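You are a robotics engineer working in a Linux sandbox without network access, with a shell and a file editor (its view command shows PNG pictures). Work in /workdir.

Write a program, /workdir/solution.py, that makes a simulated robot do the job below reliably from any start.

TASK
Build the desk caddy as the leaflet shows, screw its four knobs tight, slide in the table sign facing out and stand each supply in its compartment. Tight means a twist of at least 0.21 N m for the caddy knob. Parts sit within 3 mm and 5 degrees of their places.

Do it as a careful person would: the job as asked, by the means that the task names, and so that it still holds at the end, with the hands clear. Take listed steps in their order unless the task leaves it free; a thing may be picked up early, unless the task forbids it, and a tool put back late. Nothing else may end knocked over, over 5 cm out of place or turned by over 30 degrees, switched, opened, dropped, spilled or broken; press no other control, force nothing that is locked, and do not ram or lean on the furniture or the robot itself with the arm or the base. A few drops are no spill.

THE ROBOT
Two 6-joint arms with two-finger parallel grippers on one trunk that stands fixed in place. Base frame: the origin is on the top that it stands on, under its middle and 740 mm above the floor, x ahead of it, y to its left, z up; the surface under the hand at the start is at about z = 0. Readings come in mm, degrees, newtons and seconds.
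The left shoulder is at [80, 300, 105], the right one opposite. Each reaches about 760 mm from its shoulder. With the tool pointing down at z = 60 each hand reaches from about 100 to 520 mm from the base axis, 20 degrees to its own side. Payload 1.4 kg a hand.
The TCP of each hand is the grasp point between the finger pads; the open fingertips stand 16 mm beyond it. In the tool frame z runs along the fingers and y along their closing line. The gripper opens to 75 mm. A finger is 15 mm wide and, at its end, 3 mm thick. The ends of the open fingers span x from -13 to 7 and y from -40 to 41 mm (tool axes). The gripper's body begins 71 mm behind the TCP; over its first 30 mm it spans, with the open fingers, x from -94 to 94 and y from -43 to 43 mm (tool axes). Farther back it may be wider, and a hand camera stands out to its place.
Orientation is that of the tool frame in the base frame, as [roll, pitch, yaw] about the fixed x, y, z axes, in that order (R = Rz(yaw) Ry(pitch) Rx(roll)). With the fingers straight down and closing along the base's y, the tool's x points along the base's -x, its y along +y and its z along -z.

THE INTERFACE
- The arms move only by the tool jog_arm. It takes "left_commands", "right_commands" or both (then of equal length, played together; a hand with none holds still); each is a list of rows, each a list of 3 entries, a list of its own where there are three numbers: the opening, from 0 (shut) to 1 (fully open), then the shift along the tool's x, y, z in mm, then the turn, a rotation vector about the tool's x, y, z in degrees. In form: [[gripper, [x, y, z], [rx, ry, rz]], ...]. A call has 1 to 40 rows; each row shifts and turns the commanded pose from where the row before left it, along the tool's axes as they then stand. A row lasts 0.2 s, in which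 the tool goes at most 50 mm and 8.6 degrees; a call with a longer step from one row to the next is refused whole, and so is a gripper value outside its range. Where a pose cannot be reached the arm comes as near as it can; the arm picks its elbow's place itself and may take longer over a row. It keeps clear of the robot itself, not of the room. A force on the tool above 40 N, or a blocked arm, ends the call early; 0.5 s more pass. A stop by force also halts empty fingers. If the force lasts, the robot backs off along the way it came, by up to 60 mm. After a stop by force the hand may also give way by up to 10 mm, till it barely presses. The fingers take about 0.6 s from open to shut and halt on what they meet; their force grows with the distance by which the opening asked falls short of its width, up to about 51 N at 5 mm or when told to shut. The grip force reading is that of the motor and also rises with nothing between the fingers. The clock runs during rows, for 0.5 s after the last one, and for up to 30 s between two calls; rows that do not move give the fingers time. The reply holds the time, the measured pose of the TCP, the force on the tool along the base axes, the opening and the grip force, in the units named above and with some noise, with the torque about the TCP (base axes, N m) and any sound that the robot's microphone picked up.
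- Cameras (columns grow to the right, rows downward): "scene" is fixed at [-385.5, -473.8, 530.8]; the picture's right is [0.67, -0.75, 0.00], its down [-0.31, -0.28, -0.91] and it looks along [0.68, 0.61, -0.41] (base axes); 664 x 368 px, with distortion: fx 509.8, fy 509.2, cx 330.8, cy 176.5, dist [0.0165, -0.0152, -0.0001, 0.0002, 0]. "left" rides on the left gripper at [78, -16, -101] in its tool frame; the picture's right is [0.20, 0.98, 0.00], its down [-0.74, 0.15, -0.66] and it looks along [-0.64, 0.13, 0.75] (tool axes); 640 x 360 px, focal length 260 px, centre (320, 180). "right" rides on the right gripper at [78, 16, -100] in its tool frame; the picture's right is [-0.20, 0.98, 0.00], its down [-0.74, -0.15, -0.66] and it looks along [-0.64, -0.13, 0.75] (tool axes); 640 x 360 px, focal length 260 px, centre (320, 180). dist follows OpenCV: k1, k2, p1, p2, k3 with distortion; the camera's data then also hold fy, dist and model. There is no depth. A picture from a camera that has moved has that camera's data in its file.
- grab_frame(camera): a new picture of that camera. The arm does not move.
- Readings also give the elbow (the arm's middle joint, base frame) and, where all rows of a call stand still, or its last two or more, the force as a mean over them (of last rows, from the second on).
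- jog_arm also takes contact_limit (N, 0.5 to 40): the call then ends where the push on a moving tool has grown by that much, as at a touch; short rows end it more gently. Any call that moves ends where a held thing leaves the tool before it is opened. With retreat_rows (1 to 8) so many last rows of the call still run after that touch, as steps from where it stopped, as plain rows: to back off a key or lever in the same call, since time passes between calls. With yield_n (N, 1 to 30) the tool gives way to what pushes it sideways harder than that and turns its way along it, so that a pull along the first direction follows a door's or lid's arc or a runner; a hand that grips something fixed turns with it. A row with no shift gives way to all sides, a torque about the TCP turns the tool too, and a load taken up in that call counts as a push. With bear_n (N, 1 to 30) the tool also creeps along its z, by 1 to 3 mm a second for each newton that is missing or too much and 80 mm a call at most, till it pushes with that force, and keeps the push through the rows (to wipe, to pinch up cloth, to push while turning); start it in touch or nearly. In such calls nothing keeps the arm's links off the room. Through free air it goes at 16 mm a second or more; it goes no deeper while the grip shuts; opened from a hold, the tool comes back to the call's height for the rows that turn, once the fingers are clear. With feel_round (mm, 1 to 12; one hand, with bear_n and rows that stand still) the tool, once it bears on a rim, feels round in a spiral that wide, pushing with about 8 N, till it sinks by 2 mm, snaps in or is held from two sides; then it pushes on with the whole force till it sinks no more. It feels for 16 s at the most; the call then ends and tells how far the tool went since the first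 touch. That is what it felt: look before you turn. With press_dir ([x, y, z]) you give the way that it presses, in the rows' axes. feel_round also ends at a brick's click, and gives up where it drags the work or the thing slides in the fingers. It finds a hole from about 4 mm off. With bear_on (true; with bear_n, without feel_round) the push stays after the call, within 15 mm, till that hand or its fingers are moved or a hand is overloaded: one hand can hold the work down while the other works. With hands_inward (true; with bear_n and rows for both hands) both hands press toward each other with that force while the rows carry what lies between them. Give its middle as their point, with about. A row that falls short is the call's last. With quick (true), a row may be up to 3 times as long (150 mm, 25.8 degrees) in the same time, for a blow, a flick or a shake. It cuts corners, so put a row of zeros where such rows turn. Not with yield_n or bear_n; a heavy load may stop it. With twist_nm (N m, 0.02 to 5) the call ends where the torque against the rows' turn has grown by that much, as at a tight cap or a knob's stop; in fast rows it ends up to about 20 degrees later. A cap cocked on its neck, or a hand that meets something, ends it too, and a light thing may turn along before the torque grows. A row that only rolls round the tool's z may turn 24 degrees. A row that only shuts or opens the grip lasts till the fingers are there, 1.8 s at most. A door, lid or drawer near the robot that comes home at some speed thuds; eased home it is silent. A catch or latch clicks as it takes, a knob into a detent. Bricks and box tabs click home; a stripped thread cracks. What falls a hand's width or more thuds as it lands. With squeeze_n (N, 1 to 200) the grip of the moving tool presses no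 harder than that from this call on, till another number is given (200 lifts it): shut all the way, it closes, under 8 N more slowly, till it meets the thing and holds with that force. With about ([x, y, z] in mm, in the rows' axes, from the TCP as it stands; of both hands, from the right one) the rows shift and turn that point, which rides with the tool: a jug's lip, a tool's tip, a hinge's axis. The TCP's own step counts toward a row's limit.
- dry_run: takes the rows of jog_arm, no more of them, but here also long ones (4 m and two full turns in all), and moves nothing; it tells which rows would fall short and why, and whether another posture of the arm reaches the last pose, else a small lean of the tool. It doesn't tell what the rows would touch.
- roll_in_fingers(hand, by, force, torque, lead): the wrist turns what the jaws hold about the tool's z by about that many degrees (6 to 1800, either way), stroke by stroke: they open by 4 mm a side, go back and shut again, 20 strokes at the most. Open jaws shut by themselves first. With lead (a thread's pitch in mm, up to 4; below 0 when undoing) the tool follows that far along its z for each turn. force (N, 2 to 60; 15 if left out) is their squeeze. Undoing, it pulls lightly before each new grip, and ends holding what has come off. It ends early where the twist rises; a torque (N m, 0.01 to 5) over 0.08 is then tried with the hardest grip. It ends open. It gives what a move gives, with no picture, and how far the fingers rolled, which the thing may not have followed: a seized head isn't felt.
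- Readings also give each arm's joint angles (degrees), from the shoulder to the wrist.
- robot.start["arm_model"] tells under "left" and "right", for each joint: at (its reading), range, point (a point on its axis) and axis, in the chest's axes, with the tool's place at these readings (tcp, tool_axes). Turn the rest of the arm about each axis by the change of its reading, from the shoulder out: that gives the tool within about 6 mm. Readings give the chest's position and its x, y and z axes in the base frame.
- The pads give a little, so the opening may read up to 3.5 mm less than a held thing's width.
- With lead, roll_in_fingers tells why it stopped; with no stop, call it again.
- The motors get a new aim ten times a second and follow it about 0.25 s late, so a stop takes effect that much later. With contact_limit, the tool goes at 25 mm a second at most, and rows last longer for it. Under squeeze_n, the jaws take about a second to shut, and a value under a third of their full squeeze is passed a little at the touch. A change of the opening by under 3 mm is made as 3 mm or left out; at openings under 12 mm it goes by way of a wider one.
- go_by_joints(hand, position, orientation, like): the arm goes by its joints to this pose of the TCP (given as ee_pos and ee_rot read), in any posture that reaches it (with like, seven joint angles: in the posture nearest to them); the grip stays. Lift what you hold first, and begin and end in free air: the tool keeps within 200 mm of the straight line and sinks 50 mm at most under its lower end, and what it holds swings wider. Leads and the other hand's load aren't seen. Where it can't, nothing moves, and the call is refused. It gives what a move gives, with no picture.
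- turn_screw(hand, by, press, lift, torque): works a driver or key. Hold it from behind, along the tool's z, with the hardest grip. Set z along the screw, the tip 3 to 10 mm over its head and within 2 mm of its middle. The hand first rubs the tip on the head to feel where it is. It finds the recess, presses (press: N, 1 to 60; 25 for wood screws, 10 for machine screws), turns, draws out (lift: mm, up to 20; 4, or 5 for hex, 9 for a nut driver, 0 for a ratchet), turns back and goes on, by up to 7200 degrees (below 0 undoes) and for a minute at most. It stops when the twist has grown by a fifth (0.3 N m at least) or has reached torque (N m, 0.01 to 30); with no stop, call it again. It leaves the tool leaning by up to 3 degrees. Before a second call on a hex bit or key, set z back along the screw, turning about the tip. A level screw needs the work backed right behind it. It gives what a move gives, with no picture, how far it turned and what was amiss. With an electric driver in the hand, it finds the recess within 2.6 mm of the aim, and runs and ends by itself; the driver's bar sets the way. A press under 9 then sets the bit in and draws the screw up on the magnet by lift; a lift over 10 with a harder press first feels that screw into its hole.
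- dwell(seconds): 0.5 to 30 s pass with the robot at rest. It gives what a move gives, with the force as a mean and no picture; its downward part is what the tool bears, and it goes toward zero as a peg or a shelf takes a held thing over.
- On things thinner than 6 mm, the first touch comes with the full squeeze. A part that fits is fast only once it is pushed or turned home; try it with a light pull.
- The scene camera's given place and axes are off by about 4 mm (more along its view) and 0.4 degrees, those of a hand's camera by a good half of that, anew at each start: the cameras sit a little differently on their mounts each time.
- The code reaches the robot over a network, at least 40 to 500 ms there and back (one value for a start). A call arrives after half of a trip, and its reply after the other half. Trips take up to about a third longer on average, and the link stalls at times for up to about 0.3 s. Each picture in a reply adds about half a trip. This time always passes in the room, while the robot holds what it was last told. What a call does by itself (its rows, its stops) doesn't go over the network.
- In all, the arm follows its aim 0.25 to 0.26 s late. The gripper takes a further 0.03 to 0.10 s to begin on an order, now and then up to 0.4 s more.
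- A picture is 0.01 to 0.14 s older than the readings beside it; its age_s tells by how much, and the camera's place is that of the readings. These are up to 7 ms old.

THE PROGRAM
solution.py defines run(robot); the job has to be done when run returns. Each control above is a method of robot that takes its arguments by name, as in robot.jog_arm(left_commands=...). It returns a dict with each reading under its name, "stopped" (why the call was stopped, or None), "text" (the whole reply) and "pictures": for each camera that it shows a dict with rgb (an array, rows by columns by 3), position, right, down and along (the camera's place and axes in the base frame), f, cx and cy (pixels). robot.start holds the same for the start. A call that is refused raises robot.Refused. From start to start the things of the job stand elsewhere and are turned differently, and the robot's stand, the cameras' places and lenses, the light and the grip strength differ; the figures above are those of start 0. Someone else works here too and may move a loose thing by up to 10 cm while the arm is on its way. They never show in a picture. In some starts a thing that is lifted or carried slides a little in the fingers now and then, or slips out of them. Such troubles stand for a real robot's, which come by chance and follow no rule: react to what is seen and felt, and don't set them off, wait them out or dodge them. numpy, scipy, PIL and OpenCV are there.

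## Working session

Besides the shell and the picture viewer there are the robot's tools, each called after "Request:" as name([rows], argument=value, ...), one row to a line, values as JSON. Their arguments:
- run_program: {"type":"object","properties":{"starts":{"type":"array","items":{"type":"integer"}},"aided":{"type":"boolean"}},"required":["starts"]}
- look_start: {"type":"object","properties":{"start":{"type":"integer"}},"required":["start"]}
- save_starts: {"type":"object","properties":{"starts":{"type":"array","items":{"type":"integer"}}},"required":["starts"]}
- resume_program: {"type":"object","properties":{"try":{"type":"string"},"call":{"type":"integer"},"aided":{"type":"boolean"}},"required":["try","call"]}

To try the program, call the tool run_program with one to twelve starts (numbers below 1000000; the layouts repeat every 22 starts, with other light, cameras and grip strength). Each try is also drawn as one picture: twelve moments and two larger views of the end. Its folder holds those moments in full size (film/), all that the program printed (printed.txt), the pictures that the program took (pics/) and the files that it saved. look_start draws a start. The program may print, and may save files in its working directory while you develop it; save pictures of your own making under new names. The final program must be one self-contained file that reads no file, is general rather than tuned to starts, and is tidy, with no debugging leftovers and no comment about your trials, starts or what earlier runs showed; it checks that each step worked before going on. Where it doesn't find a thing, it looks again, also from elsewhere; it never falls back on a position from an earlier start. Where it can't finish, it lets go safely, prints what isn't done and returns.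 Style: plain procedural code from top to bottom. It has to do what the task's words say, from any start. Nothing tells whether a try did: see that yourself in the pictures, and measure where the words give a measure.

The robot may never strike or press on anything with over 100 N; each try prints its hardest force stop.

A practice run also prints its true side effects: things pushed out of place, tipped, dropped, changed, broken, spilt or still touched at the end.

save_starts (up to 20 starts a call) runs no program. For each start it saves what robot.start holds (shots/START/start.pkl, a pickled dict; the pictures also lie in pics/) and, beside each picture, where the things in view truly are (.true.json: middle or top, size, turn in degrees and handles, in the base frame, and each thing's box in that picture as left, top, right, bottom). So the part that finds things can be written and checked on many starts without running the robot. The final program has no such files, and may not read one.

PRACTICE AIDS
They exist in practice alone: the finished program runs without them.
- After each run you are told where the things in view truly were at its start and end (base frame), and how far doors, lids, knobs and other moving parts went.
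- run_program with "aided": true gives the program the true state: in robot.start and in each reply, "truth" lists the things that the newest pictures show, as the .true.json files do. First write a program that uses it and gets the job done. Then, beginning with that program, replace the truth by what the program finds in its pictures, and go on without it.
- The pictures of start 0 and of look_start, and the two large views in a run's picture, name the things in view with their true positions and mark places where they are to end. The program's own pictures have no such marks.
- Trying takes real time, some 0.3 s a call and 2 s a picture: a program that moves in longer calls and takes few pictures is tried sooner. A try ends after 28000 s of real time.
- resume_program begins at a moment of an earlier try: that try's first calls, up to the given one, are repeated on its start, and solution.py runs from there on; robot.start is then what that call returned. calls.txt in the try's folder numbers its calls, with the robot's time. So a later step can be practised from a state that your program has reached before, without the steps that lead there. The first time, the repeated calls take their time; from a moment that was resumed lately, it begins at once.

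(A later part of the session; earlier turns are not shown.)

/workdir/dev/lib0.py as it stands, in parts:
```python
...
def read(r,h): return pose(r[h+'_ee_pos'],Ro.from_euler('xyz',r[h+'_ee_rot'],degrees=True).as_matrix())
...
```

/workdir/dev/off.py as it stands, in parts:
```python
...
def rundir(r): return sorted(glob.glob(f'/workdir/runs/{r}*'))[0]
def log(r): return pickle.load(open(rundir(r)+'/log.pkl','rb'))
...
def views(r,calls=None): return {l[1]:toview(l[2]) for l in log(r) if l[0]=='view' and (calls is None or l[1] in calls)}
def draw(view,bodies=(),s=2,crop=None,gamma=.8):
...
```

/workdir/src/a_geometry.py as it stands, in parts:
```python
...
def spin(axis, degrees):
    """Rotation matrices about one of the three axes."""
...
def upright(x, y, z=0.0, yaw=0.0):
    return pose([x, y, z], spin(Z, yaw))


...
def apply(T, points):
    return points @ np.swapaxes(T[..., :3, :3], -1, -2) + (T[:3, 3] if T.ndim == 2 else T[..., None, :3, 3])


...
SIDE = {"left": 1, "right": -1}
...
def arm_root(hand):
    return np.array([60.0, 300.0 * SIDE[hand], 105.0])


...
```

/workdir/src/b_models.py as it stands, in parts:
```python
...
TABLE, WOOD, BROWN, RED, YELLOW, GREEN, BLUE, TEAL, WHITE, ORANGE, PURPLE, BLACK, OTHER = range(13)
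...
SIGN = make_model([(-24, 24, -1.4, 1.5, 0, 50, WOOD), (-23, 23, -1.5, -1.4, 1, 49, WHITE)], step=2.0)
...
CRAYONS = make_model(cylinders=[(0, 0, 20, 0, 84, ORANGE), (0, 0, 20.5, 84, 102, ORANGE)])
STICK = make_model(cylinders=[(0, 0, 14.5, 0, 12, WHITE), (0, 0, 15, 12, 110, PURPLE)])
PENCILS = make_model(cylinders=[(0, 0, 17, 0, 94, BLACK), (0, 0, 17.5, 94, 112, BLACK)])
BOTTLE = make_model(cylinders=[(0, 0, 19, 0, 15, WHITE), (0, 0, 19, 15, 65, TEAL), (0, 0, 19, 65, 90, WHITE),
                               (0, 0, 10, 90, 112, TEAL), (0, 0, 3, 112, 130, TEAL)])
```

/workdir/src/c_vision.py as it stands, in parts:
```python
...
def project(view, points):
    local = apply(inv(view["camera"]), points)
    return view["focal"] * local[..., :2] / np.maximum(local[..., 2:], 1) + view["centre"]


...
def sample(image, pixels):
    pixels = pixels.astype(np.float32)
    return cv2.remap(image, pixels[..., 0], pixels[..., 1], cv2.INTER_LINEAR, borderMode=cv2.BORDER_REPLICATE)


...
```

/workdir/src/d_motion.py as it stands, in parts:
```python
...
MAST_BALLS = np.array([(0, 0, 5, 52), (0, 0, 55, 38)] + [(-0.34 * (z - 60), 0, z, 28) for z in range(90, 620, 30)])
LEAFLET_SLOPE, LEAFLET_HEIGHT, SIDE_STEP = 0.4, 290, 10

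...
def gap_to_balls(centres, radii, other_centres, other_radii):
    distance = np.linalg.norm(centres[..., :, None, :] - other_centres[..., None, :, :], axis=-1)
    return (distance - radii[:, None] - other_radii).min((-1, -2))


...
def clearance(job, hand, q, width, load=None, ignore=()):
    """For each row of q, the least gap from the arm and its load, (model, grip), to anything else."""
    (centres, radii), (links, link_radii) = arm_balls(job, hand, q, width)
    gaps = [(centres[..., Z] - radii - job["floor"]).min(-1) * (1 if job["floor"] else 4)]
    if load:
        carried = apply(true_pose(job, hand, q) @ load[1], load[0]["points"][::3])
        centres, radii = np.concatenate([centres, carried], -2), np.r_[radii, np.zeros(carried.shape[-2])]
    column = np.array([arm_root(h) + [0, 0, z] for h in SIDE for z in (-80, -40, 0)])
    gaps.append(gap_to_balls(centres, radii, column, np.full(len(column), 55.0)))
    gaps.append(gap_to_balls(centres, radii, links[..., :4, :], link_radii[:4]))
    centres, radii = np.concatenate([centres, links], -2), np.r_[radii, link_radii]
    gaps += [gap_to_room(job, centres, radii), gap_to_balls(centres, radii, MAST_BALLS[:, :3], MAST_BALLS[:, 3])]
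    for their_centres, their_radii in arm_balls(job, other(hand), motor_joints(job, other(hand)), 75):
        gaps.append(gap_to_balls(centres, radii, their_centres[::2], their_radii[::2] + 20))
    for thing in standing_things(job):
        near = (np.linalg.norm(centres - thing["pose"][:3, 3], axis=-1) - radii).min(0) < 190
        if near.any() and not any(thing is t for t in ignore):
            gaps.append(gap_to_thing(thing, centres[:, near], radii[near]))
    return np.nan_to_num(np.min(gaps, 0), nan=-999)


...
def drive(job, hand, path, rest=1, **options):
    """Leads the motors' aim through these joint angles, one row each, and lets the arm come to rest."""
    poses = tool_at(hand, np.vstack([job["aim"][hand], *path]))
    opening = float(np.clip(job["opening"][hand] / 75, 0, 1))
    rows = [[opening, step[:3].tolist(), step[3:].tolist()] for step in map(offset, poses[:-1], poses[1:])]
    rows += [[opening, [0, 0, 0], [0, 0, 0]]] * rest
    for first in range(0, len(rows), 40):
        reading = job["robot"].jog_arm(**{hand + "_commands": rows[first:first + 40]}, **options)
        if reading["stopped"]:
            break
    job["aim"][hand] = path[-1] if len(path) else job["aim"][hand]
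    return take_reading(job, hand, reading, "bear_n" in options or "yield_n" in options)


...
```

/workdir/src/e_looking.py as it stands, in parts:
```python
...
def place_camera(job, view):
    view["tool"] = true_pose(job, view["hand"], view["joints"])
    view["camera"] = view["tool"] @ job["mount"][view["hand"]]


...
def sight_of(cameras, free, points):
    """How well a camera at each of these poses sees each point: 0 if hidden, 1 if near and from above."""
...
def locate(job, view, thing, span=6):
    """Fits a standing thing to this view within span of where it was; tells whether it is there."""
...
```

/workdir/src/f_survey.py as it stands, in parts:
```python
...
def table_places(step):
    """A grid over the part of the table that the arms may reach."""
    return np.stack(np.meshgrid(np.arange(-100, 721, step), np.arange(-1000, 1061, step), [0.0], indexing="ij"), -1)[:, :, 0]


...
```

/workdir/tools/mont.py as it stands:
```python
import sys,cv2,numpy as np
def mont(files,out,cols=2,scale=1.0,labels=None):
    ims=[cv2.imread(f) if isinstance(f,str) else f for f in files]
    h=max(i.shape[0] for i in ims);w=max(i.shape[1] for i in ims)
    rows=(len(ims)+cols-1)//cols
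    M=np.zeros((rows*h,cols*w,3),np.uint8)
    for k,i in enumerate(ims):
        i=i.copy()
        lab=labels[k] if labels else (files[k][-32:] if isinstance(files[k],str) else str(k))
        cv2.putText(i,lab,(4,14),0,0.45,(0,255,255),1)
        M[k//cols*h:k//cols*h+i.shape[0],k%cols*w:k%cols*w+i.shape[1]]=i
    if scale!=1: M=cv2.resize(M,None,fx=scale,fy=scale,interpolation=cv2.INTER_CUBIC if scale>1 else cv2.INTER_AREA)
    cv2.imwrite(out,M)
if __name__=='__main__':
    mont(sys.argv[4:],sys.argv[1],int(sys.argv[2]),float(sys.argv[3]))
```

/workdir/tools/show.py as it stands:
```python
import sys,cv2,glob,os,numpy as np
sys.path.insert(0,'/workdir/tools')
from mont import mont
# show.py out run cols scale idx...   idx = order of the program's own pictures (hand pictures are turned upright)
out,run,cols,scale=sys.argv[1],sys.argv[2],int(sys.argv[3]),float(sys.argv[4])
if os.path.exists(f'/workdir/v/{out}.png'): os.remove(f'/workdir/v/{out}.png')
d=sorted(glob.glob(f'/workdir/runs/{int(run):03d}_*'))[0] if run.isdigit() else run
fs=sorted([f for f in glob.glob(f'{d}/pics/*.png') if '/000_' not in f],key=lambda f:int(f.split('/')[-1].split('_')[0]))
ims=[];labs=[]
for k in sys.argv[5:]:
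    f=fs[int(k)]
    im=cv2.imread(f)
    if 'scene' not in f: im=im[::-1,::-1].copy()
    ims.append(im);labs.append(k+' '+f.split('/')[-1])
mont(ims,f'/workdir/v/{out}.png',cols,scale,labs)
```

Request:
run_program(starts=[1,3,8,9,17,18], aided=true)

```text
start 1: the program ran to its end; ended at 144 s after 76 calls; force stops 0; side effects: none; picture: runs/025_start1/film.png
truly, at the start (base frame, mm): caddy base middle [253.0, -191.0, 40.0], turned -105.0 degrees; corner post middle [141.0, 173.0, 33.0], turned 91.0 degrees; corner post middle [245.0, 131.0, 33.0], turned 111.0 degrees; corner post middle [347.0, -75.0, 33.0], turned 108.0 degrees; red caddy wall middle [203.0, 5.0, 36.0], turned -90.0 degrees; yellow caddy wall middle [294.0, 5.0, 36.0], turned -90.0 degrees; green caddy wall middle [338.0, 5.0, 36.0], turned -90.0 degrees; blue caddy wall middle [250.0, 5.0, 36.0], turned -90.0 degrees; lower divider middle [255.0, -355.0, 35.0], turned -90.0 degrees; upper divider middle [295.0, -355.0, 35.0], turned -90.0 degrees; table sign middle [190.0, -355.0, 30.0], turned -90.0 degrees; crayon tube middle [168.0, -454.0, 51.0], turned 129.0 degrees; glue stick middle [374.0, -379.0, 55.0], turned -103.0 degrees; glue bottle middle [100.0, -418.0, 65.0], turned -37.0 degrees; pencil tube middle [456.0, -368.0, 56.0], turned 81.0 degrees; caddy knob middle [320.0, 104.0, 7.0], turned 9.0 degrees
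truly, at the end (base frame, mm): caddy base middle [253.0, -191.0, 40.0], turned -105.0 degrees; corner post middle [91.0, -115.0, 33.0], turned 30.0 degrees; corner post middle [141.0, 173.0, 33.0], turned 91.0 degrees; corner post middle [245.0, 131.0, 33.0], turned 111.0 degrees; corner post middle [347.0, -75.0, 33.0], turned 108.0 degrees; red caddy wall middle [203.0, 5.0, 36.0], turned -90.0 degrees; yellow caddy wall middle [294.0, 5.0, 36.0], turned -90.0 degrees; green caddy wall middle [338.0, 5.0, 36.0], turned -90.0 degrees; blue caddy wall middle [250.0, 5.0, 36.0], turned -90.0 degrees; lower divider middle [255.0, -355.0, 35.0], turned -90.0 degrees; upper divider middle [295.0, -355.0, 35.0], turned -90.0 degrees; table sign middle [190.0, -355.0, 30.0], turned -90.0 degrees; crayon tube middle [168.0, -454.0, 51.0], turned 129.0 degrees; glue stick middle [374.0, -379.0, 55.0], turned -103.0 degrees; glue bottle middle [100.0, -418.0, 65.0], turned -37.0 degrees; pencil tube middle [456.0, -368.0, 56.0], turned 81.0 degrees
[42 79s] base guess 0.92 [ 240. -190.] -110.0
[42 79s] sight base right 0.91 0.92 [-1.95 12.33 -2.68 -0.41  1.03  2.21]
[44 84s] sight base right 0.93 0.94 [-16.61  -8.21   9.7   -3.51  -0.41  -0.17]
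[46 90s] sight base right 0.9 0.91 [-2.24 -2.78  1.17 -0.79  0.5   0.56]
[48 94s] sight base right 0.87 0.93 [ 0.36 -2.62 -1.44 -0.81  0.2   0.15]
[50 96s] sight base right 0.92 0.91 [ 0.78  0.79 -1.4   0.18  0.12 -0.11]
[52 98s] sight base right 0.92 0.96 [ 1.52  1.05 -0.29 -0.03  0.06 -0.14]
[54 101s] sight base right 0.91 0.94 [-0.57  0.25 -0.    0.15  0.41  0.18]
[56 104s] sight base right 0.91 0.94 [-1.81 -0.72 -0.03 -0.04  0.42  0.37]
[58 107s] sight base right 0.88 0.95 [-2.24 -2.02 -0.16 -0.86  0.36  0.46]
[61 114s] sight base left 0.86 0.9 [15.39 -0.33 16.48 -0.38 -3.07  1.96]
[63 118s] sight base left 0.84 0.95 [ 6.59 -3.72  3.87  0.12 -0.26  0.52]
[65 121s] sight base left 0.94 0.95 [-0.38 -1.25  2.38  0.06 -0.19  0.28]
[67 124s] sight base left 0.93 0.9 [-3.98  3.14 -1.87 -0.08  0.04  0.49]
[69 130s] sight base left 0.84 0.92 [-1.11  0.56 -1.67 -0.02 -0.5  -0.03]
[71 133s] sight base left 0.88 0.91 [ 3.69  4.3  -0.11  0.55 -0.69  0.09]
[73 135s] sight base left 0.89 0.94 [ 0.1   2.65 -1.09  0.27 -0.43  0.29]
[75 138s] sight base left 0.83 0.94 [ 3.21  0.37  1.19 -0.18 -0.84 -0.28]
['left', 'right'] {'left': array([-0.63,  0.82, -0.5 ,  2.26,  1.08, -2.95,  0.25, -0.47, -3.37]), 'right': array([ 0.85,  0.03,  0.03, -0.99, -0.49, -3.31, -0.25,  0.47,  1.56])} [ 255.76 -187.06]
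[76 144s] CHECKPOINT end
[76 144s] real time 112.07

start 3: the program ran to its end; ended at 134 s after 76 calls; force stops 0; side effects: none; picture: runs/025_start3/film.png
truly, at the start (base frame, mm): caddy base middle [230.0, 215.0, 40.0], turned 142.0 degrees; corner post middle [396.0, 527.0, 33.0], turned -14.0 degrees; red caddy wall middle [203.0, 405.0, 36.0], turned -90.0 degrees; yellow caddy wall middle [294.0, 405.0, 36.0], turned -90.0 degrees; green caddy wall middle [338.0, 405.0, 36.0], turned -90.0 degrees; blue caddy wall middle [250.0, 405.0, 36.0], turned -90.0 degrees; lower divider middle [255.0, 45.0, 35.0], turned -90.0 degrees; upper divider middle [295.0, 45.0, 35.0], turned -90.0 degrees; table sign middle [190.0, 45.0, 30.0], turned -90.0 degrees; crayon tube middle [80.0, 63.0, 51.0], turned 169.0 degrees; glue stick middle [576.0, -25.0, 55.0], turned 123.0 degrees; glue bottle middle [-1.0, 152.0, 65.0], turned -177.0 degrees; pencil tube middle [391.0, -231.0, 56.0], turned -7.0 degrees; caddy knob middle [364.0, 20.0, 7.0], turned -174.0 degrees; caddy knob middle [386.0, 383.0, 7.0], turned 162.0 degrees; caddy knob middle [368.0, 314.0, 7.0], turned 0.0 degrees
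truly, at the end (base frame, mm): caddy base middle [230.0, 215.0, 40.0], turned 142.0 degrees; corner post middle [130.0, 450.0, 33.0], turned 148.0 degrees; corner post middle [251.0, 546.0, 33.0], turned -113.0 degrees; corner post middle [160.0, 550.0, 33.0], turned -127.0 degrees; corner post middle [396.0, 527.0, 33.0], turned -14.0 degrees; red caddy wall middle [203.0, 405.0, 36.0], turned -90.0 degrees; yellow caddy wall middle [294.0, 405.0, 36.0], turned -90.0 degrees; green caddy wall middle [338.0, 405.0, 36.0], turned -90.0 degrees; blue caddy wall middle [250.0, 405.0, 36.0], turned -90.0 degrees; lower divider middle [255.0, 45.0, 35.0], turned -90.0 degrees; upper divider middle [295.0, 45.0, 35.0], turned -90.0 degrees; crayon tube middle [80.0, 63.0, 51.0], turned 169.0 degrees; glue stick middle [576.0, -25.0, 55.0], turned 123.0 degrees; glue bottle middle [-1.0, 152.0, 65.0], turned -177.0 degrees; pencil tube middle [391.0, -231.0, 56.0], turned -7.0 degrees; caddy knob middle [364.0, 20.0, 7.0], turned -174.0 degrees
[42 79s] base guess 0.94 [240. 200.] 140.0
[42 79s] sight base left 0.73 0.82 [12.08 -6.18  3.37  1.36  0.44  3.39]
[44 84s] sight base left 0.83 0.76 [-3.92 -0.97 -4.51 -1.35  0.36  0.08]
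[46 88s] sight base left 0.72 0.77 [-0.13 10.07 -1.95  1.85  0.76 -0.04]
[48 92s] sight base left 0.73 0.82 [-1.27  1.62 -0.6   0.5   0.16  0.09]
[50 95s] sight base left 0.83 0.81 [-2.89 -1.46  0.79 -0.24  0.28  0.46]
[52 97s] sight base left 0.9 0.79 [-2.36  0.96  1.26  0.07  0.44 -0.04]
[54 101s] sight base left 0.72 0.78 [-2.01  0.42 -0.16  1.15  0.63 -0.11]
[56 103s] sight base left 0.83 0.74 [-2.32 -0.1   0.35  0.76  0.76  0.21]
[58 105s] sight base left 0.84 0.78 [-1.61 -1.74  1.17  0.41  0.58  0.12]
[61 112s] sight base right 0.89 0.93 [-19.47   5.89  -6.08   1.99   1.61   2.14]
[63 115s] sight base right 0.9 0.9 [-4.42  3.63 -1.64  0.43 -0.   -0.1 ]
[65 118s] sight base right 0.89 0.86 [ 1.77 -0.17 -1.19  0.31 -0.24 -0.37]
[67 120s] sight base right 0.83 0.87 [ 2.91  2.71 -3.23  0.37 -0.43  0.6 ]
[69 122s] sight base right 0.91 0.88 [-0.08 -1.19  3.32  0.07 -0.32  0.2 ]
[71 125s] sight base right 0.89 0.91 [-2.76 -1.33  1.07  0.01 -0.36 -0.36]
[73 128s] sight base right 0.95 0.88 [ 1.39  0.25 -1.94  0.33 -0.53  0.14]
[75 130s] sight base right 0.94 0.87 [ 0.53  0.6  -2.04  0.06 -0.45  0.19]
['left', 'right'] {'left': array([-1.76, -0.56,  0.53,  1.11,  0.37, -2.29,  0.56,  0.79,  1.32]), 'right': array([ 1.66,  0.03,  0.95, -3.34,  0.19,  2.17, -0.56, -0.79, -0.36])} [228.84 220.47]
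[76 134s] CHECKPOINT end
[76 134s] real time 107.31

start 8: the program ran to its end; ended at 133 s after 76 calls; force stops 0; side effects: none; picture: runs/025_start8/film.png
truly, at the start (base frame, mm): caddy base middle [161.0, -69.0, 40.0], turned -62.0 degrees; corner post middle [388.0, 200.0, 33.0], turned 44.0 degrees; corner post middle [362.0, -97.0, 33.0], turned -89.0 degrees; corner post middle [44.0, 158.0, 33.0], turned 166.0 degrees; corner post middle [258.0, 340.0, 33.0], turned -91.0 degrees; red caddy wall middle [203.0, 105.0, 36.0], turned -90.0 degrees; yellow caddy wall middle [294.0, 105.0, 36.0], turned -90.0 degrees; green caddy wall middle [338.0, 105.0, 36.0], turned -90.0 degrees; blue caddy wall middle [250.0, 105.0, 36.0], turned -90.0 degrees; lower divider middle [255.0, -255.0, 35.0], turned -90.0 degrees; upper divider middle [295.0, -255.0, 35.0], turned -90.0 degrees; table sign middle [190.0, -255.0, 30.0], turned -90.0 degrees; crayon tube middle [310.0, -372.0, 51.0], turned -170.0 degrees; glue stick middle [216.0, -377.0, 55.0], turned 144.0 degrees; glue bottle middle [115.0, -100.0, 29.0], turned 157.0 degrees; pencil tube middle [473.0, -386.0, 56.0], turned 116.0 degrees
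truly, at the end (base frame, mm): caddy base middle [161.0, -69.0, 40.0], turned -62.0 degrees; corner post middle [388.0, 200.0, 33.0], turned 44.0 degrees; corner post middle [362.0, -97.0, 33.0], turned -89.0 degrees; corner post middle [44.0, 158.0, 33.0], turned 166.0 degrees; corner post middle [258.0, 340.0, 33.0], turned -91.0 degrees; red caddy wall middle [203.0, 105.0, 36.0], turned -90.0 degrees; yellow caddy wall middle [294.0, 105.0, 36.0], turned -90.0 degrees; green caddy wall middle [338.0, 105.0, 36.0], turned -90.0 degrees; blue caddy wall middle [250.0, 105.0, 36.0], turned -90.0 degrees; lower divider middle [255.0, -255.0, 35.0], turned -90.0 degrees; upper divider middle [295.0, -255.0, 35.0], turned -90.0 degrees; table sign middle [190.0, -255.0, 30.0], turned -90.0 degrees; crayon tube middle [310.0, -372.0, 51.0], turned -170.0 degrees; glue stick middle [216.0, -377.0, 55.0], turned 144.0 degrees; glue bottle middle [115.0, -100.0, 29.0], turned 157.0 degrees; pencil tube middle [473.0, -386.0, 56.0], turned 116.0 degrees
[42 73s] base guess 0.75 [170. -60.] -60.0
[42 73s] sight base left 0.82 0.77 [ 2.3  -9.57  1.44 -2.3   1.15  1.03]
[44 78s] sight base right 0.74 0.8 [ -6.39 -15.31   2.07  -0.85  -0.33  -3.87]
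[46 81s] sight base right 0.7 0.77 [-3.29 -0.79  1.95 -0.3   0.12 -0.55]
[48 86s] sight base right 0.77 0.66 [-2.07 -1.78 -1.32 -0.52  0.42  0.13]
[50 87s] sight base right 0.8 0.69 [-1.02  0.27  1.   -0.13  0.7  -0.26]
[52 92s] sight base right 0.83 0.82 [ 0.41  0.79 -2.71 -0.16 -0.3  -0.23]
[54 94s] sight base right 0.82 0.81 [ 0.92  0.84 -1.09 -0.11 -0.21 -0.11]
[56 96s] sight base right 0.78 0.69 [-0.11 -0.6  -0.98 -0.41  0.2   0.07]
[58 99s] sight base right 0.85 0.76 [-0.55  1.21 -0.75 -0.11  0.68 -0.28]
[61 106s] sight base left 0.83 0.78 [-2.63 -3.43  5.49 -0.09 -0.41 -0.09]
[63 112s] sight base left 0.79 0.8 [ 5.46  0.14  9.56 -0.28 -0.8   0.24]
[65 115s] sight base left 0.75 0.84 [-0.61  4.03  0.29 -0.69  0.28  0.53]
[67 117s] sight base left 0.81 0.86 [-0.39  2.85 -1.01 -0.58  0.12  0.1 ]
[69 119s] sight base left 0.79 0.84 [ 0.39  2.42  0.4  -0.6   0.23  0.55]
[71 124s] sight base left 0.82 0.8 [ 0.33 -3.69 -0.15 -0.78 -0.21 -0.17]
[73 127s] sight base left 0.84 0.8 [-2.82 -0.19 -4.   -0.69  0.27 -0.12]
[75 129s] sight base left 0.8 0.78 [ 0.61 -0.72 -1.76 -0.45  0.44 -0.12]
['left', 'right'] {'left': array([ 0.29,  0.89, -0.26, -0.39, -0.07, -4.33, -0.05,  0.41, -1.06]), 'right': array([ 0.01, -0.37, -0.15,  0.1 , -0.19, -0.85,  0.05, -0.41, -1.2 ])} [162.28 -69.19]
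[76 133s] CHECKPOINT end
[76 133s] real time 109.46

start 9: the program ran to its end; ended at 113 s after 48 calls; force stops 0; side effects: none; picture: runs/025_start9/film.png
truly, at the start (base frame, mm): caddy base middle [197.0, 501.0, 40.0], turned 159.0 degrees; corner post middle [148.0, 627.0, 33.0], turned -105.0 degrees; corner post middle [461.0, 867.0, 33.0], turned -51.0 degrees; corner post middle [351.0, 494.0, 33.0], turned -29.0 degrees; corner post middle [40.0, 663.0, 33.0], turned -142.0 degrees; red caddy wall middle [203.0, 705.0, 36.0], turned -90.0 degrees; yellow caddy wall middle [294.0, 705.0, 36.0], turned -90.0 degrees; green caddy wall middle [338.0, 705.0, 36.0], turned -90.0 degrees; blue caddy wall middle [250.0, 705.0, 36.0], turned -90.0 degrees; lower divider middle [255.0, 345.0, 35.0], turned -90.0 degrees; upper divider middle [295.0, 345.0, 35.0], turned -90.0 degrees; table sign middle [190.0, 345.0, 30.0], turned -90.0 degrees; crayon tube middle [280.0, 151.0, 51.0], turned 113.0 degrees; glue stick middle [404.0, 523.0, 55.0], turned -158.0 degrees; glue bottle middle [388.0, 390.0, 65.0], turned 144.0 degrees; pencil tube middle [101.0, 101.0, 56.0], turned -159.0 degrees
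truly, at the end (base frame, mm): caddy base middle [197.0, 501.0, 40.0], turned 159.0 degrees; corner post middle [148.0, 627.0, 33.0], turned -105.0 degrees; corner post middle [461.0, 867.0, 33.0], turned -51.0 degrees; corner post middle [351.0, 494.0, 33.0], turned -29.0 degrees; corner post middle [40.0, 663.0, 33.0], turned -142.0 degrees; red caddy wall middle [203.0, 705.0, 36.0], turned -90.0 degrees; yellow caddy wall middle [294.0, 705.0, 36.0], turned -90.0 degrees; green caddy wall middle [338.0, 705.0, 36.0], turned -90.0 degrees; blue caddy wall middle [250.0, 705.0, 36.0], turned -90.0 degrees; lower divider middle [255.0, 345.0, 35.0], turned -90.0 degrees; upper divider middle [295.0, 345.0, 35.0], turned -90.0 degrees; table sign middle [190.0, 345.0, 30.0], turned -90.0 degrees; crayon tube middle [280.0, 151.0, 51.0], turned 113.0 degrees; glue stick middle [404.0, 523.0, 55.0], turned -158.0 degrees; glue bottle middle [388.0, 390.0, 65.0], turned 144.0 degrees; pencil tube middle [101.0, 101.0, 56.0], turned -159.0 degrees
[42 97s] base guess 0.97 [200. 520.] 170.0
[42 97s] sight base left 0.92 0.94 [ 0.28  4.59  9.64 -2.4   0.86 -9.83]
[44 102s] sight base left 0.9 0.93 [-6.14  3.54 -4.44 -0.52  0.59  0.12]
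[46 106s] sight base left 0.86 0.9 [ 0.49  2.4  -1.95  0.52 -0.53 -0.16]
[48 112s] sight base left 0.79 0.93 [  8.49 -40.77  27.08  -4.67  -0.64   3.12]
['right'] {'left': array([-0.  , -1.58,  2.65, -0.88,  0.94, -1.82, -0.  , -0.  , -3.  ]), 'right': array([-0., -0.,  0., -0.,  0.,  0.,  0.,  0.,  0.])} [193.44 517.95]
[48 112s] CHECKPOINT end
Traceback (most recent call last):
  File "solution.py", line 1156, in run
    try: main(robot)
         ~~~~^^^^^^^
  File "solution.py", line 1151, in main
    try: get_bearings(job)
         ~~~~~~~~~~~~^^^^^
  File "solution.py", line 968, in get_bearings
    park(job, hand)
    ~~~~^^^^^^^^^^^
  File "solution.py", line 651, in park
    travel(job, hand, np.array([-15, -35, 85, 80, 90, 0.0]))
    ~~~~~~^^^^^^^^^^^^^^^^^^^^^^^^^^^^^^^^^^^^^^^^^^^^^^^^^^
  File "solution.py", line 642, in travel
    raise RuntimeError("there is no free way")
RuntimeError: there is no free way
[48 112s] real time 81.55

start 17: the program ran to its end; ended at 132 s after 76 calls; force stops 0; side effects: none; picture: runs/025_start17/film.png
truly, at the start (base frame, mm): caddy base middle [357.0, 44.0, 40.0], turned -99.0 degrees; corner post middle [110.0, 55.0, 33.0], turned 89.0 degrees; corner post middle [143.0, 250.0, 33.0], turned 146.0 degrees; corner post middle [83.0, 419.0, 33.0], turned 155.0 degrees; corner post middle [263.0, 339.0, 33.0], turned -37.0 degrees; red caddy wall middle [203.0, 205.0, 36.0], turned -90.0 degrees; yellow caddy wall middle [294.0, 205.0, 36.0], turned -90.0 degrees; green caddy wall middle [338.0, 205.0, 36.0], turned -90.0 degrees; blue caddy wall middle [250.0, 205.0, 36.0], turned -90.0 degrees; lower divider middle [255.0, -155.0, 35.0], turned -90.0 degrees; upper divider middle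 [295.0, -155.0, 35.0], turned -90.0 degrees; glue stick middle [212.0, -308.0, 55.0], turned -47.0 degrees; glue bottle middle [350.0, -332.0, 65.0], turned -142.0 degrees; pencil tube middle [396.0, -131.0, 56.0], turned 48.0 degrees; caddy knob middle [236.0, -67.0, 7.0], turned 28.0 degrees; caddy knob middle [185.0, 104.0, 7.0], turned -102.0 degrees
truly, at the end (base frame, mm): caddy base middle [357.0, 44.0, 40.0], turned -99.0 degrees; corner post middle [110.0, 55.0, 33.0], turned 89.0 degrees; corner post middle [143.0, 250.0, 33.0], turned 146.0 degrees; corner post middle [83.0, 419.0, 33.0], turned 155.0 degrees; corner post middle [263.0, 339.0, 33.0], turned -37.0 degrees; red caddy wall middle [203.0, 205.0, 36.0], turned -90.0 degrees; yellow caddy wall middle [294.0, 205.0, 36.0], turned -90.0 degrees; green caddy wall middle [338.0, 205.0, 36.0], turned -90.0 degrees; blue caddy wall middle [250.0, 205.0, 36.0], turned -90.0 degrees; lower divider middle [255.0, -155.0, 35.0], turned -90.0 degrees; upper divider middle [295.0, -155.0, 35.0], turned -90.0 degrees; crayon tube middle [139.0, -239.0, 51.0], turned -98.0 degrees; glue stick middle [212.0, -308.0, 55.0], turned -47.0 degrees; glue bottle middle [350.0, -332.0, 65.0], turned -142.0 degrees; pencil tube middle [396.0, -131.0, 56.0], turned 48.0 degrees; caddy knob middle [236.0, -67.0, 7.0], turned 28.0 degrees
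[42 79s] base guess 0.88 [340.  50.] -100.0
[42 79s] sight base left 0.86 0.88 [ 1.77 15.44 -4.07 -1.15  0.43 -0.64]
[44 83s] sight base left 0.86 0.88 [-8.62 -7.84 -4.65 -0.81  1.12  0.22]
[46 86s] sight base left 0.88 0.91 [-1.04  0.07  0.92 -0.24 -0.52 -0.02]
[48 90s] sight base left 0.89 0.89 [ 1.37 -1.89 -8.09 -1.03  0.1   0.26]
[50 94s] sight base left 0.77 0.93 [ 1.5   4.15  3.2   0.3  -1.01  0.22]
[52 96s] sight base left 0.76 0.94 [-0.66  2.49  1.62  0.02 -0.86  0.28]
[54 98s] sight base left 0.89 0.89 [-0.12  2.39  0.47 -0.29  0.06  0.21]
[56 100s] sight base left 0.87 0.89 [ 0.    1.71  0.85  0.12 -0.28  0.  ]
[58 102s] sight base left 0.87 0.9 [ 1.24  0.99  1.01  0.07 -0.49  0.01]
[61 110s] sight base right 0.83 0.94 [-17.26   1.02  14.08   3.54   1.72   1.39]
[63 113s] sight base right 0.82 0.93 [-2.81  1.97 -0.16  0.49  0.67 -0.08]
[65 116s] sight base right 0.78 0.92 [-9.87 -0.43  6.45 -0.12  1.21 -0.09]
[67 120s] sight base right 0.91 0.92 [-0.02  3.89  5.   -0.39  0.28 -1.03]
[69 122s] sight base right 0.89 0.91 [-1.17  0.33  3.58 -0.44  0.41 -0.85]
[71 123s] sight base right 0.85 0.94 [ 0.19  2.57  1.85 -0.97  0.23 -0.84]
[73 125s] sight base right 0.85 0.94 [-0.2   2.21 -1.04 -0.83  0.06 -0.35]
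[75 128s] sight base right 0.83 0.93 [ 0.54  0.63 -0.81 -0.47 -0.09  0.19]
['left', 'right'] {'left': array([ 1.62,  0.33,  0.21, -1.59, -0.06,  1.01, -0.56,  4.91,  2.61]), 'right': array([-1.79,  0.87, -0.01,  3.3 , -1.83,  1.38,  0.56, -4.91, -3.83])} [354.07  37.9 ]
[76 132s] CHECKPOINT end
[76 132s] real time 104.71

start 18: the program ran to its end; ended at 162 s after 89 calls; force stops 0; side effects: none; picture: runs/025_start18/film.png
truly, at the start (base frame, mm): caddy base middle [172.0, 474.0, 40.0], turned 76.0 degrees; corner post middle [225.0, 902.0, 33.0], turned -171.0 degrees; corner post middle [94.0, 760.0, 33.0], turned -115.0 degrees; corner post middle [269.0, 785.0, 33.0], turned -16.0 degrees; corner post middle [70.0, 673.0, 33.0], turned -13.0 degrees; red caddy wall middle [153.0, 655.0, 36.0], turned -90.0 degrees; yellow caddy wall middle [244.0, 655.0, 36.0], turned -90.0 degrees; green caddy wall middle [288.0, 655.0, 36.0], turned -90.0 degrees; blue caddy wall middle [200.0, 655.0, 36.0], turned -90.0 degrees; lower divider middle [205.0, 295.0, 35.0], turned -90.0 degrees; upper divider middle [245.0, 295.0, 35.0], turned -90.0 degrees; table sign middle [140.0, 295.0, 30.0], turned -90.0 degrees; crayon tube middle [147.0, 199.0, 51.0], turned -133.0 degrees; glue stick middle [-47.0, 228.0, 55.0], turned -86.0 degrees; glue bottle middle [349.0, 240.0, 65.0], turned 155.0 degrees; pencil tube middle [280.0, 98.0, 56.0], turned 19.0 degrees
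truly, at the end (base frame, mm): caddy base middle [172.0, 474.0, 40.0], turned 76.0 degrees; corner post middle [225.0, 902.0, 33.0], turned -171.0 degrees; corner post middle [94.0, 760.0, 33.0], turned -115.0 degrees; corner post middle [269.0, 785.0, 33.0], turned -16.0 degrees; corner post middle [70.0, 673.0, 33.0], turned -13.0 degrees; red caddy wall middle [153.0, 655.0, 36.0], turned -90.0 degrees; yellow caddy wall middle [244.0, 655.0, 36.0], turned -90.0 degrees; green caddy wall middle [288.0, 655.0, 36.0], turned -90.0 degrees; blue caddy wall middle [200.0, 655.0, 36.0], turned -90.0 degrees; lower divider middle [205.0, 295.0, 35.0], turned -90.0 degrees; table sign middle [140.0, 295.0, 30.0], turned -90.0 degrees; crayon tube middle [147.0, 199.0, 51.0], turned -133.0 degrees; glue stick middle [-47.0, 228.0, 55.0], turned -86.0 degrees; glue bottle middle [349.0, 240.0, 65.0], turned 155.0 degrees; pencil tube middle [280.0, 98.0, 56.0], turned 19.0 degrees; caddy knob middle [217.0, 189.0, 7.0], turned 58.0 degrees
[42 88s] base guess 0.9 [160. 500.] 70.0
[42 88s] sight base left 0.85 0.88 [-1.19 -2.19  8.72  1.1  -2.99  5.69]
[44 92s] sight base left 0.85 0.89 [-7.33 -5.69 -6.18  0.38  0.34 -0.07]
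[46 98s] sight base left 0.9 0.88 [ 1.23 -0.65 -1.09  0.82  0.51  0.03]
[48 102s] sight base left 0.88 0.91 [ 48.17 -26.4   36.86  -2.17  -6.58  -0.42]
[50 105s] sight base left 0.87 0.91 [27.8  -0.52 14.44  1.11 -3.98 -0.72]
[52 107s] sight base left 0.84 0.93 [ 2.06 -1.5  -0.78  0.04 -1.84 -0.22]
[54 108s] sight base left 0.86 0.93 [ 1.11 -1.19 -0.88  0.15 -1.61 -0.1 ]
[56 110s] sight base left 0.88 0.93 [ 0.91 -0.39 -1.46  0.28 -1.76 -0.04]
[59 113s] sight base left 0.9 0.92 [ 1.06 -1.61 -0.27 -0.01 -1.47  0.31]
[62 120s] sight base right 0.61 0.28 [111.19  -5.16  -1.32   0.76  -8.79  -3.73]
[64 122s] sight base right 0.57 0.26 [112.57  -0.68  -7.88   1.72  -5.36  -3.56]
[66 124s] sight base right 0.32 0.05 [-63.93   8.29   2.63   1.17   0.99   4.42]
[68 126s] sight base right 0.23 0.27 [-74.17 -98.57  -7.97  -4.07  -1.86  -9.16]
[70 129s] sight base right 0.64 0.74 [22.05  0.91 26.81  1.77 -4.5  -4.3 ]
[72 131s] sight base right 0.64 0.76 [-0.2  -2.25  2.75  0.22 -1.8  -2.64]
[74 134s] sight base right 0.83 0.47 [-19.91  -6.28   9.3    0.26   0.55   1.63]
[76 139s] sight base right 0.91 0.84 [-22.01  -3.02   8.83   0.53   0.74   1.81]
[78 142s] sight base right 0.83 0.79 [-10.23 -14.64  -4.75  -2.51  -0.54   1.55]
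[80 144s] sight base right 0.85 0.84 [ -6.69 -11.1   10.72  -1.3   -1.33   1.3 ]
[82 147s] sight base right 0.86 0.84 [-9.2  -7.07  4.29 -0.7  -0.4   1.06]
[84 150s] sight base right 0.91 0.28 [-2.92 -5.71  6.01  0.19 -0.39  0.17]
[86 153s] sight base right 0.83 0.26 [-0.84 -8.19  5.94 -0.03 -0.63  0.39]
[88 156s] sight base right 0.85 0.53 [-3.07 -2.14 -0.41  0.51 -0.15  0.77]
['left', 'right'] {'left': array([ 2.37, -3.59,  4.9 , -2.19, -0.54,  0.22, -0.51, -4.33,  6.29]), 'right': array([-0.81,  0.36,  1.26,  2.25, -0.17, -2.6 ,  0.51,  4.33,  3.61])} [180.1  484.53]
[89 161s] CHECKPOINT end
[89 161s] real time 130.88
```

```bash
cd /workdir && cat > dev/t2.py <<'E'
exec(open('/workdir/dev/off.py').read())
for r in ('025_start9','025_start18'):
    L=log(r)
    for l in L:
        if l[0]=='drive' and 42<l[1]<58: print(l[1],l[2],'aim',l[4][-1] if len(l[4]) else None,'got',l[6])
        if l[0]=='call' and 42<l[1]<58 and l[2]=='jog_arm': print('   ',l[4]['left_joint angles'],[k for k in l[4] if 'reach' in k],l[4]['left_wrist_force'])
E
python3 dev/t2.py; python3 tools/show.py a 025_start9 2 1 -1 -2 2>&1 | tail -1; ls runs/025_start9/pics | tail -3
```

```text
    [-17.2, -6.9, 0.0, 97.1, 51.2, 108.9, 93.7] [] [1.9, 0.7, 3.5]
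43 left aim [-17.37  -6.46  97.63  50.47 109.08  94.14] got [-17.18  -6.86  97.06  51.22 108.91  93.66]
    [35.7, -50.2, 0.0, 122.5, 76.6, 108.9, 82.4] [] [2.0, 1.1, 1.5]
45 left aim [ 33.18 -50.84 122.9   76.74 107.21  79.06] got [ 35.7  -50.17 122.48  76.68 108.93  82.41]
    [-62.6, -62.3, 0.0, 115.0, 79.6, 94.0, -74.7] [] [0.3, 0.1, 1.4]
47 left aim [-73.01 -62.64 115.15  81.08  86.03 -82.2 ] got [125.97 -43.67 116.71 153.99  79.65 111.13]
    [-4.8, -3.9, 0.0, 93.4, 76.1, 105.8, 89.6] [] [2.0, 1.3, 4.0]
43 left aim [ -4.62  -3.37  93.72  75.8  106.24  89.99] got [ -4.86  -3.89  93.38  76.15 105.81  89.62]
    [-115.4, -51.5, 0.0, 121.6, 62.7, 66.4, 107.7] [] [0.6, 1.3, 2.3]
45 left aim [-115.07  -51.65  122.28   61.71   66.42  108.48] got [-115.48  -51.55  121.63   62.69   66.31  107.58]
    [-75.1, -60.5, 0.0, 105.3, 78.7, 69.5, 59.6] [] [-1.8, 2.8, -0.7]
47 left aim [-75.31 -60.86 104.93  79.53  68.26  58.11] got [ 104.86  -35.91  107.99  164.35  110.47 -120.44]
    [-80.9, -61.0, 0.0, 105.5, 86.6, 79.8, 75.8] ['left hand out of reach, approached as far as the arm can'] [2.6, 0.2, 5.8]
49 left aim [-63.82 -42.9  104.11  74.1   97.55 -86.11] got [  99.35  -35.67  108.24  156.31  100.   -104.14]
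    [-77.8, -61.0, 0.0, 106.4, 87.0, 83.6, 80.7] ['left hand out of reach, approached as far as the arm can'] [1.3, -0.5, 2.8]
51 left aim [-92.39 -58.3  112.95  76.05  99.34 -72.44] got [101.71 -36.48 109.   154.97  96.69 -99.6 ]
    [-76.4, -61.3, 0.0, 106.7, 87.3, 85.5, 83.2] ['left hand out of reach, approached as far as the arm can'] [0.9, 0.5, 2.8]
53 left aim [-89.29 -28.91 116.2   68.52 105.03 -77.22] got [103.15 -36.5  109.38 154.46  94.8  -97.12]
    [-75.4, -61.6, 0.0, 107.2, 87.4, 86.3, 84.0] ['left hand out of reach, approached as far as the arm can'] [1.6, -0.7, 3.3]
55 left aim [ -9.64 -11.65 115.06  69.97 128.78 -85.7 ] got [104.6  -36.74 109.93 153.84  93.62 -95.96]
    [-74.9, -61.9, 0.0, 107.2, 87.5, 87.0, 84.6] ['left hand out of reach, approached as far as the arm can'] [-2.2, -0.2, 3.1]
IndexError: list index out of range
061_left.png
064_left.json
064_left.png
```

```bash
cd /workdir && python3 - <<'E'
s=open('src/d_motion.py').read()
s=s.replace('''    gaps.append(gap_to_balls(centres, radii, links[..., :4, :], link_radii[:4]))
''','''    gaps.append(gap_to_balls(centres, radii, links[..., :4, :], link_radii[:4]))
    gaps.append(((links[..., -1, :] - arm_root(hand)) * spin(Z, -SIDE[hand] * q[..., 0])[..., X]).sum(-1) - WRIST_OFF_AXIS)
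''')
s=s.replace("LEAFLET_SLOPE, LEAFLET_HEIGHT, SIDE_STEP = 0.4, 290, 10","LEAFLET_SLOPE, LEAFLET_HEIGHT, SIDE_STEP, WRIST_OFF_AXIS = 0.4, 290, 10, 65")
s=s.replace("[-15, -35, 85, 80, 90, 0.0]","[-15, -30, 85, 75, 90, 0.0]")
s=s.replace('''        if reading["stopped"]:
            break
    job["aim"]''','''        reading["stopped"] = reading["stopped"] or "out of reach" in reading["text"]
        if reading["stopped"]:
            break
    job["aim"]''')
open('src/d_motion.py','w').write(s)
E
cat >> dev/off.py <<'E'
import json
def survey(r):
    job=pickle.load(open(sorted(glob.glob(rundir(r)+'/ck_*.pkl'))[0],'rb'));V=[]
    for c,v in views(r).items():
        if v['width']<5 and v['joints'][3]<100 and v['hand'] in (job['hands'] if len(job['hands'])==2 else ['left']): v['call']=c;place_camera(job,v);V.append(v)
    return job,V
def true_things(n):
    out={}
    for f in glob.glob(f'/workdir/shots/{n}/**/*.true.json',recursive=True):
        d=json.load(open(f))
        for t in (d if isinstance(d,list) else d['things']): out[t['name'],tuple(np.round(t['centre']))]=t
    return list(out.values())
def ortho(V,step=2.5):
    P=table_places(step);F=P.reshape(-1,3);acc=np.zeros(P.shape);W=np.zeros(P.shape[:2])
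    for v in V:
        w=(sight_of(v['camera'],v['free'],F).reshape(P.shape[:2]))**3;acc+=w[...,None]*sample(v['rgb'],project(v,P));W+=w
    return (acc/(W[...,None]+1e-9))[::-1,::-1,::-1].astype(np.uint8).copy()
E
cat > dev/t3.py <<'E'
exec(open('/workdir/dev/off.py').read())
ims=[]
for n in (1,3):
    job,V=survey(f'025_start{n}');P=table_places(2.5);F=P.reshape(-1,3)
    S=np.array([sight_of(v['camera'],v['free'],F).reshape(P.shape[:2]) for v in V])
    T=np.array([sample(v['like'][TABLE],project(v,P)) for v in V])
    fr=((T>.5)&(S>.04)).sum(0)
    im=ortho(V);ims+=[im,cv2.cvtColor((np.clip(fr,0,3)*80).astype(np.uint8)[::-1,::-1].copy(),cv2.COLOR_GRAY2BGR)]
cv2.imwrite('/workdir/v/a.png',np.vstack([np.hstack(ims[:2]),np.hstack(ims[2:])]))
print(true_things(1)[0])
E
python3 dev/t3.py
```

```text
{'name': 'caddy base', 'centre': [253.0, -191.0, 40.0], 'size': [140.0, 140.0, 80.0], 'yaw': -105.0, 'tilt': 0, 'foot_top_z': [0.0, 81.0]}
```

View /workdir/v/a.png

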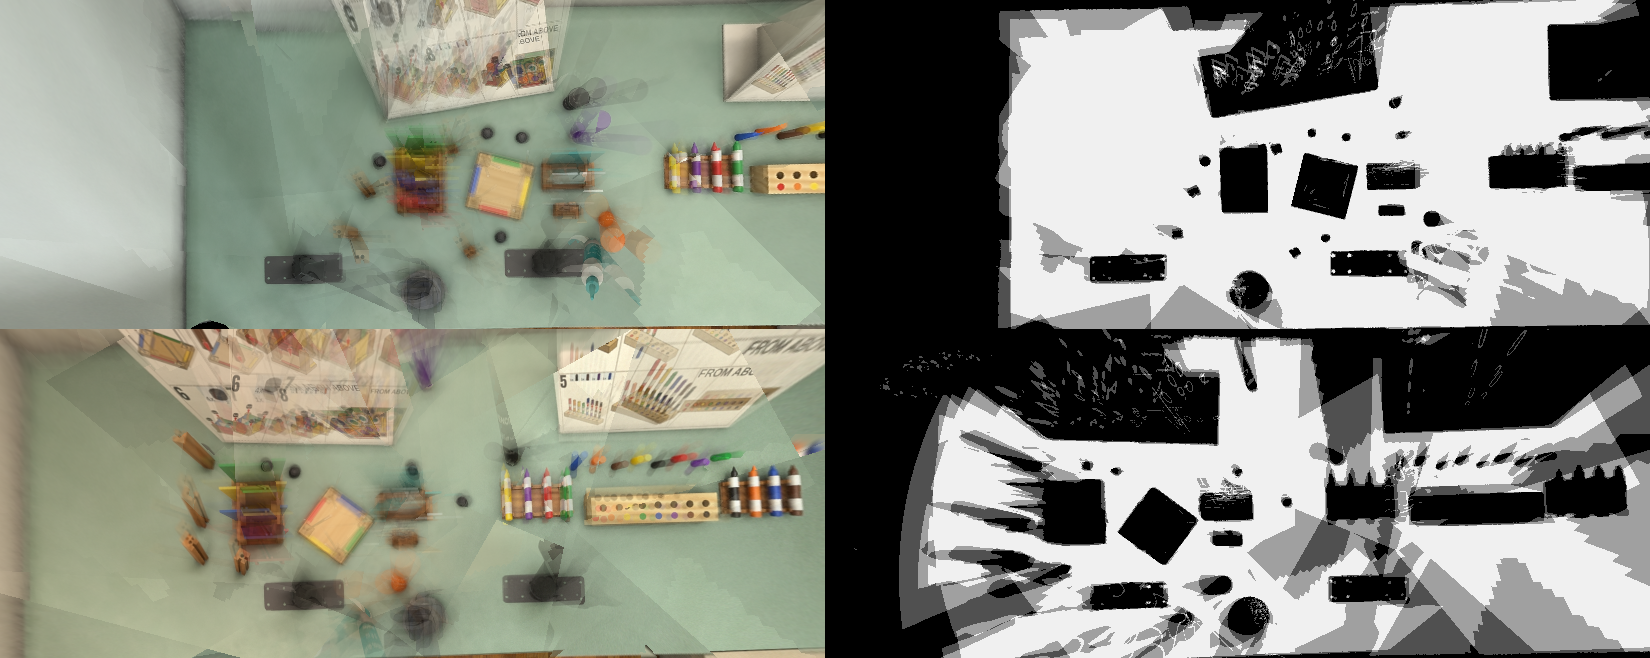

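```bash
cd /workdir && cat > dev/t4.py <<'E'
exec(open('/workdir/dev/off.py').read())
ims=[]
for name,M,z0 in (('crayon',CRAYONS,0),('stick',STICK,0),('pencil',PENCILS,0),('bottle',BOTTLE,0),('sign',SIGN,5)):
    C=[]
    for n in (1,3,8,17,18):
        job,V=survey(f'025_start{n}')
        for t in true_things(n):
            if name in t['name'] and t['tilt']<5:
                T=upright(*t['centre'][:2],z0,t['yaw'])
                for v in V:
                    s=sight_of(v['camera'],v['free'],apply(T,np.array([[0,0,0],[0,0,t['size'][2]]])))
                    d=v['camera'][:3,3]-T[:3,3]
                    if s.min()>0: C.append((np.linalg.norm(d)+(150 if np.hypot(*d[:2])<.5*d[2] else 0),n,v,T,t))
    C.sort(key=lambda c:c[0]);print(name,C[0][4])
    for d,n,v,T,t in C[:5]:
        b=dict(model=M,pose=T,height=z0,name=name);job['things']=[];ok=locate(job,v,b,20)
        u=project(v,apply(b['pose'],np.array([0,0,t['size'][2]/2])));u=np.array([639,359])-u
        im=draw(v,[b],3,(u[0],u[1],55,55));im2=np.zeros((330,330,3),np.uint8);im2[:im.shape[0],:im.shape[1]]=im[:330,:330];ims.append(im2)
cv2.imwrite('/workdir/v/a.png',np.vstack([np.hstack(ims[i:i+5]) for i in range(0,25,5)]))
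E
python3 dev/t4.py | cut -c1-150
```

```text
crayon {'name': 'crayon tube', 'centre': [147.0, 199.0, 51.0], 'size': [41.0, 41.0, 102.0], 'yaw': -133.0, 'tilt': 0, 'foot_top_z': [0.0, 102.0]}
locate crayon 0.99 0.7 [14.13 12.57 -5.11  3.35 -0.46 -0.  ]
locate crayon 0.94 0.84 [-2.93 -5.97 -0.56 -0.78 -0.74 -0.  ]
locate crayon 0.99 0.87 [-0.1  -0.88  3.01  1.65 -1.39  0.  ]
locate crayon 0.99 0.88 [-1.58  3.54 -0.28  0.77  0.42  0.  ]
locate crayon 0.98 0.79 [-4.63 -2.5   0.79  1.15  0.35  0.  ]
stick {'name': 'glue stick', 'centre': [216.0, -377.0, 55.0], 'size': [30.0, 30.0, 110.0], 'yaw': 144.0, 'tilt': 0, 'foot_top_z': [0.0, 110.0]}
locate stick 0.8 0.88 [-2.57  2.04 -0.14 -0.42 -0.64  0.  ]
locate stick 0.92 0.84 [-11.97  -1.89   2.85   0.51  -0.81  -0.  ]
locate stick 0.94 0.84 [-13.38  -1.76   3.12   0.66  -0.88  -0.  ]
locate stick 0.92 0.93 [ 1.2  -1.36 -4.51 -0.08 -0.75 -0.  ]
locate stick 0.9 0.87 [-6.48 10.55 -3.54  0.12 -0.37  0.  ]
pencil {'name': 'pencil tube', 'centre': [396.0, -131.0, 56.0], 'size': [35.0, 35.0, 112.0], 'yaw': 48.0, 'tilt': 0, 'foot_top_z': [0.0, 112.0]}
locate pencil 0.94 0.91 [-9.13  0.34 -4.88  0.41 -0.57 -0.  ]
locate pencil 0.99 0.87 [-8.41  0.52 -3.75  0.36 -0.36 -0.  ]
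locate pencil 0.97 0.9 [-5.63 -2.84 -0.46 -0.62  0.07 -0.  ]
locate pencil 0.87 0.92 [-16.88 -19.54   5.09  -0.02  -0.99  -0.  ]
locate pencil 0.97 0.9 [-0.58  0.85 -0.26  0.01 -0.18 -0.  ]
bottle {'name': 'glue bottle', 'centre': [349.0, 240.0, 65.0], 'size': [38.0, 38.0, 130.0], 'yaw': 155.0, 'tilt': 0, 'foot_top_z': [0.0, 130.0], 'box'
locate bottle 0.75 0.82 [-12.77  21.65   4.06  -0.05   0.42  -0.  ]
locate bottle 0.73 0.86 [ 5.24  1.04  3.16 -0.75 -0.14 -0.  ]
locate bottle 0.61 0.49 [ 2.4   0.24  5.99  0.23 -1.28  0.  ]
locate bottle 0.8 0.84 [ 3.5   5.43  6.92  1.94 -1.24 -0.  ]
locate bottle 0.63 0.53 [-1.38 -5.76  4.2   0.4  -0.73 -0.  ]
sign {'name': 'table sign', 'centre': [140.0, 295.0, 30.0], 'size': [48.0, 3.0, 50.0], 'yaw': -90.0, 'tilt': 0, 'foot_top_z': [5.0, 55.0]}
locate sign 0.83 0.87 [10.45  4.05 -1.62  2.2   0.45 -2.04]
locate sign 0.72 0.44 [-4.2   1.41  0.99 -0.5  -0.03  1.42]
locate sign 0.78 0.86 [-3.42  2.89 -0.59 -0.27 -0.17  2.55]
locate sign 0.48 0.31 [10.59 -7.33  0.68 -0.17  0.19 -6.56]
locate sign 0.74 0.14 [ 35.7  -12.67  -1.86   1.76  -0.07  -0.38]
```

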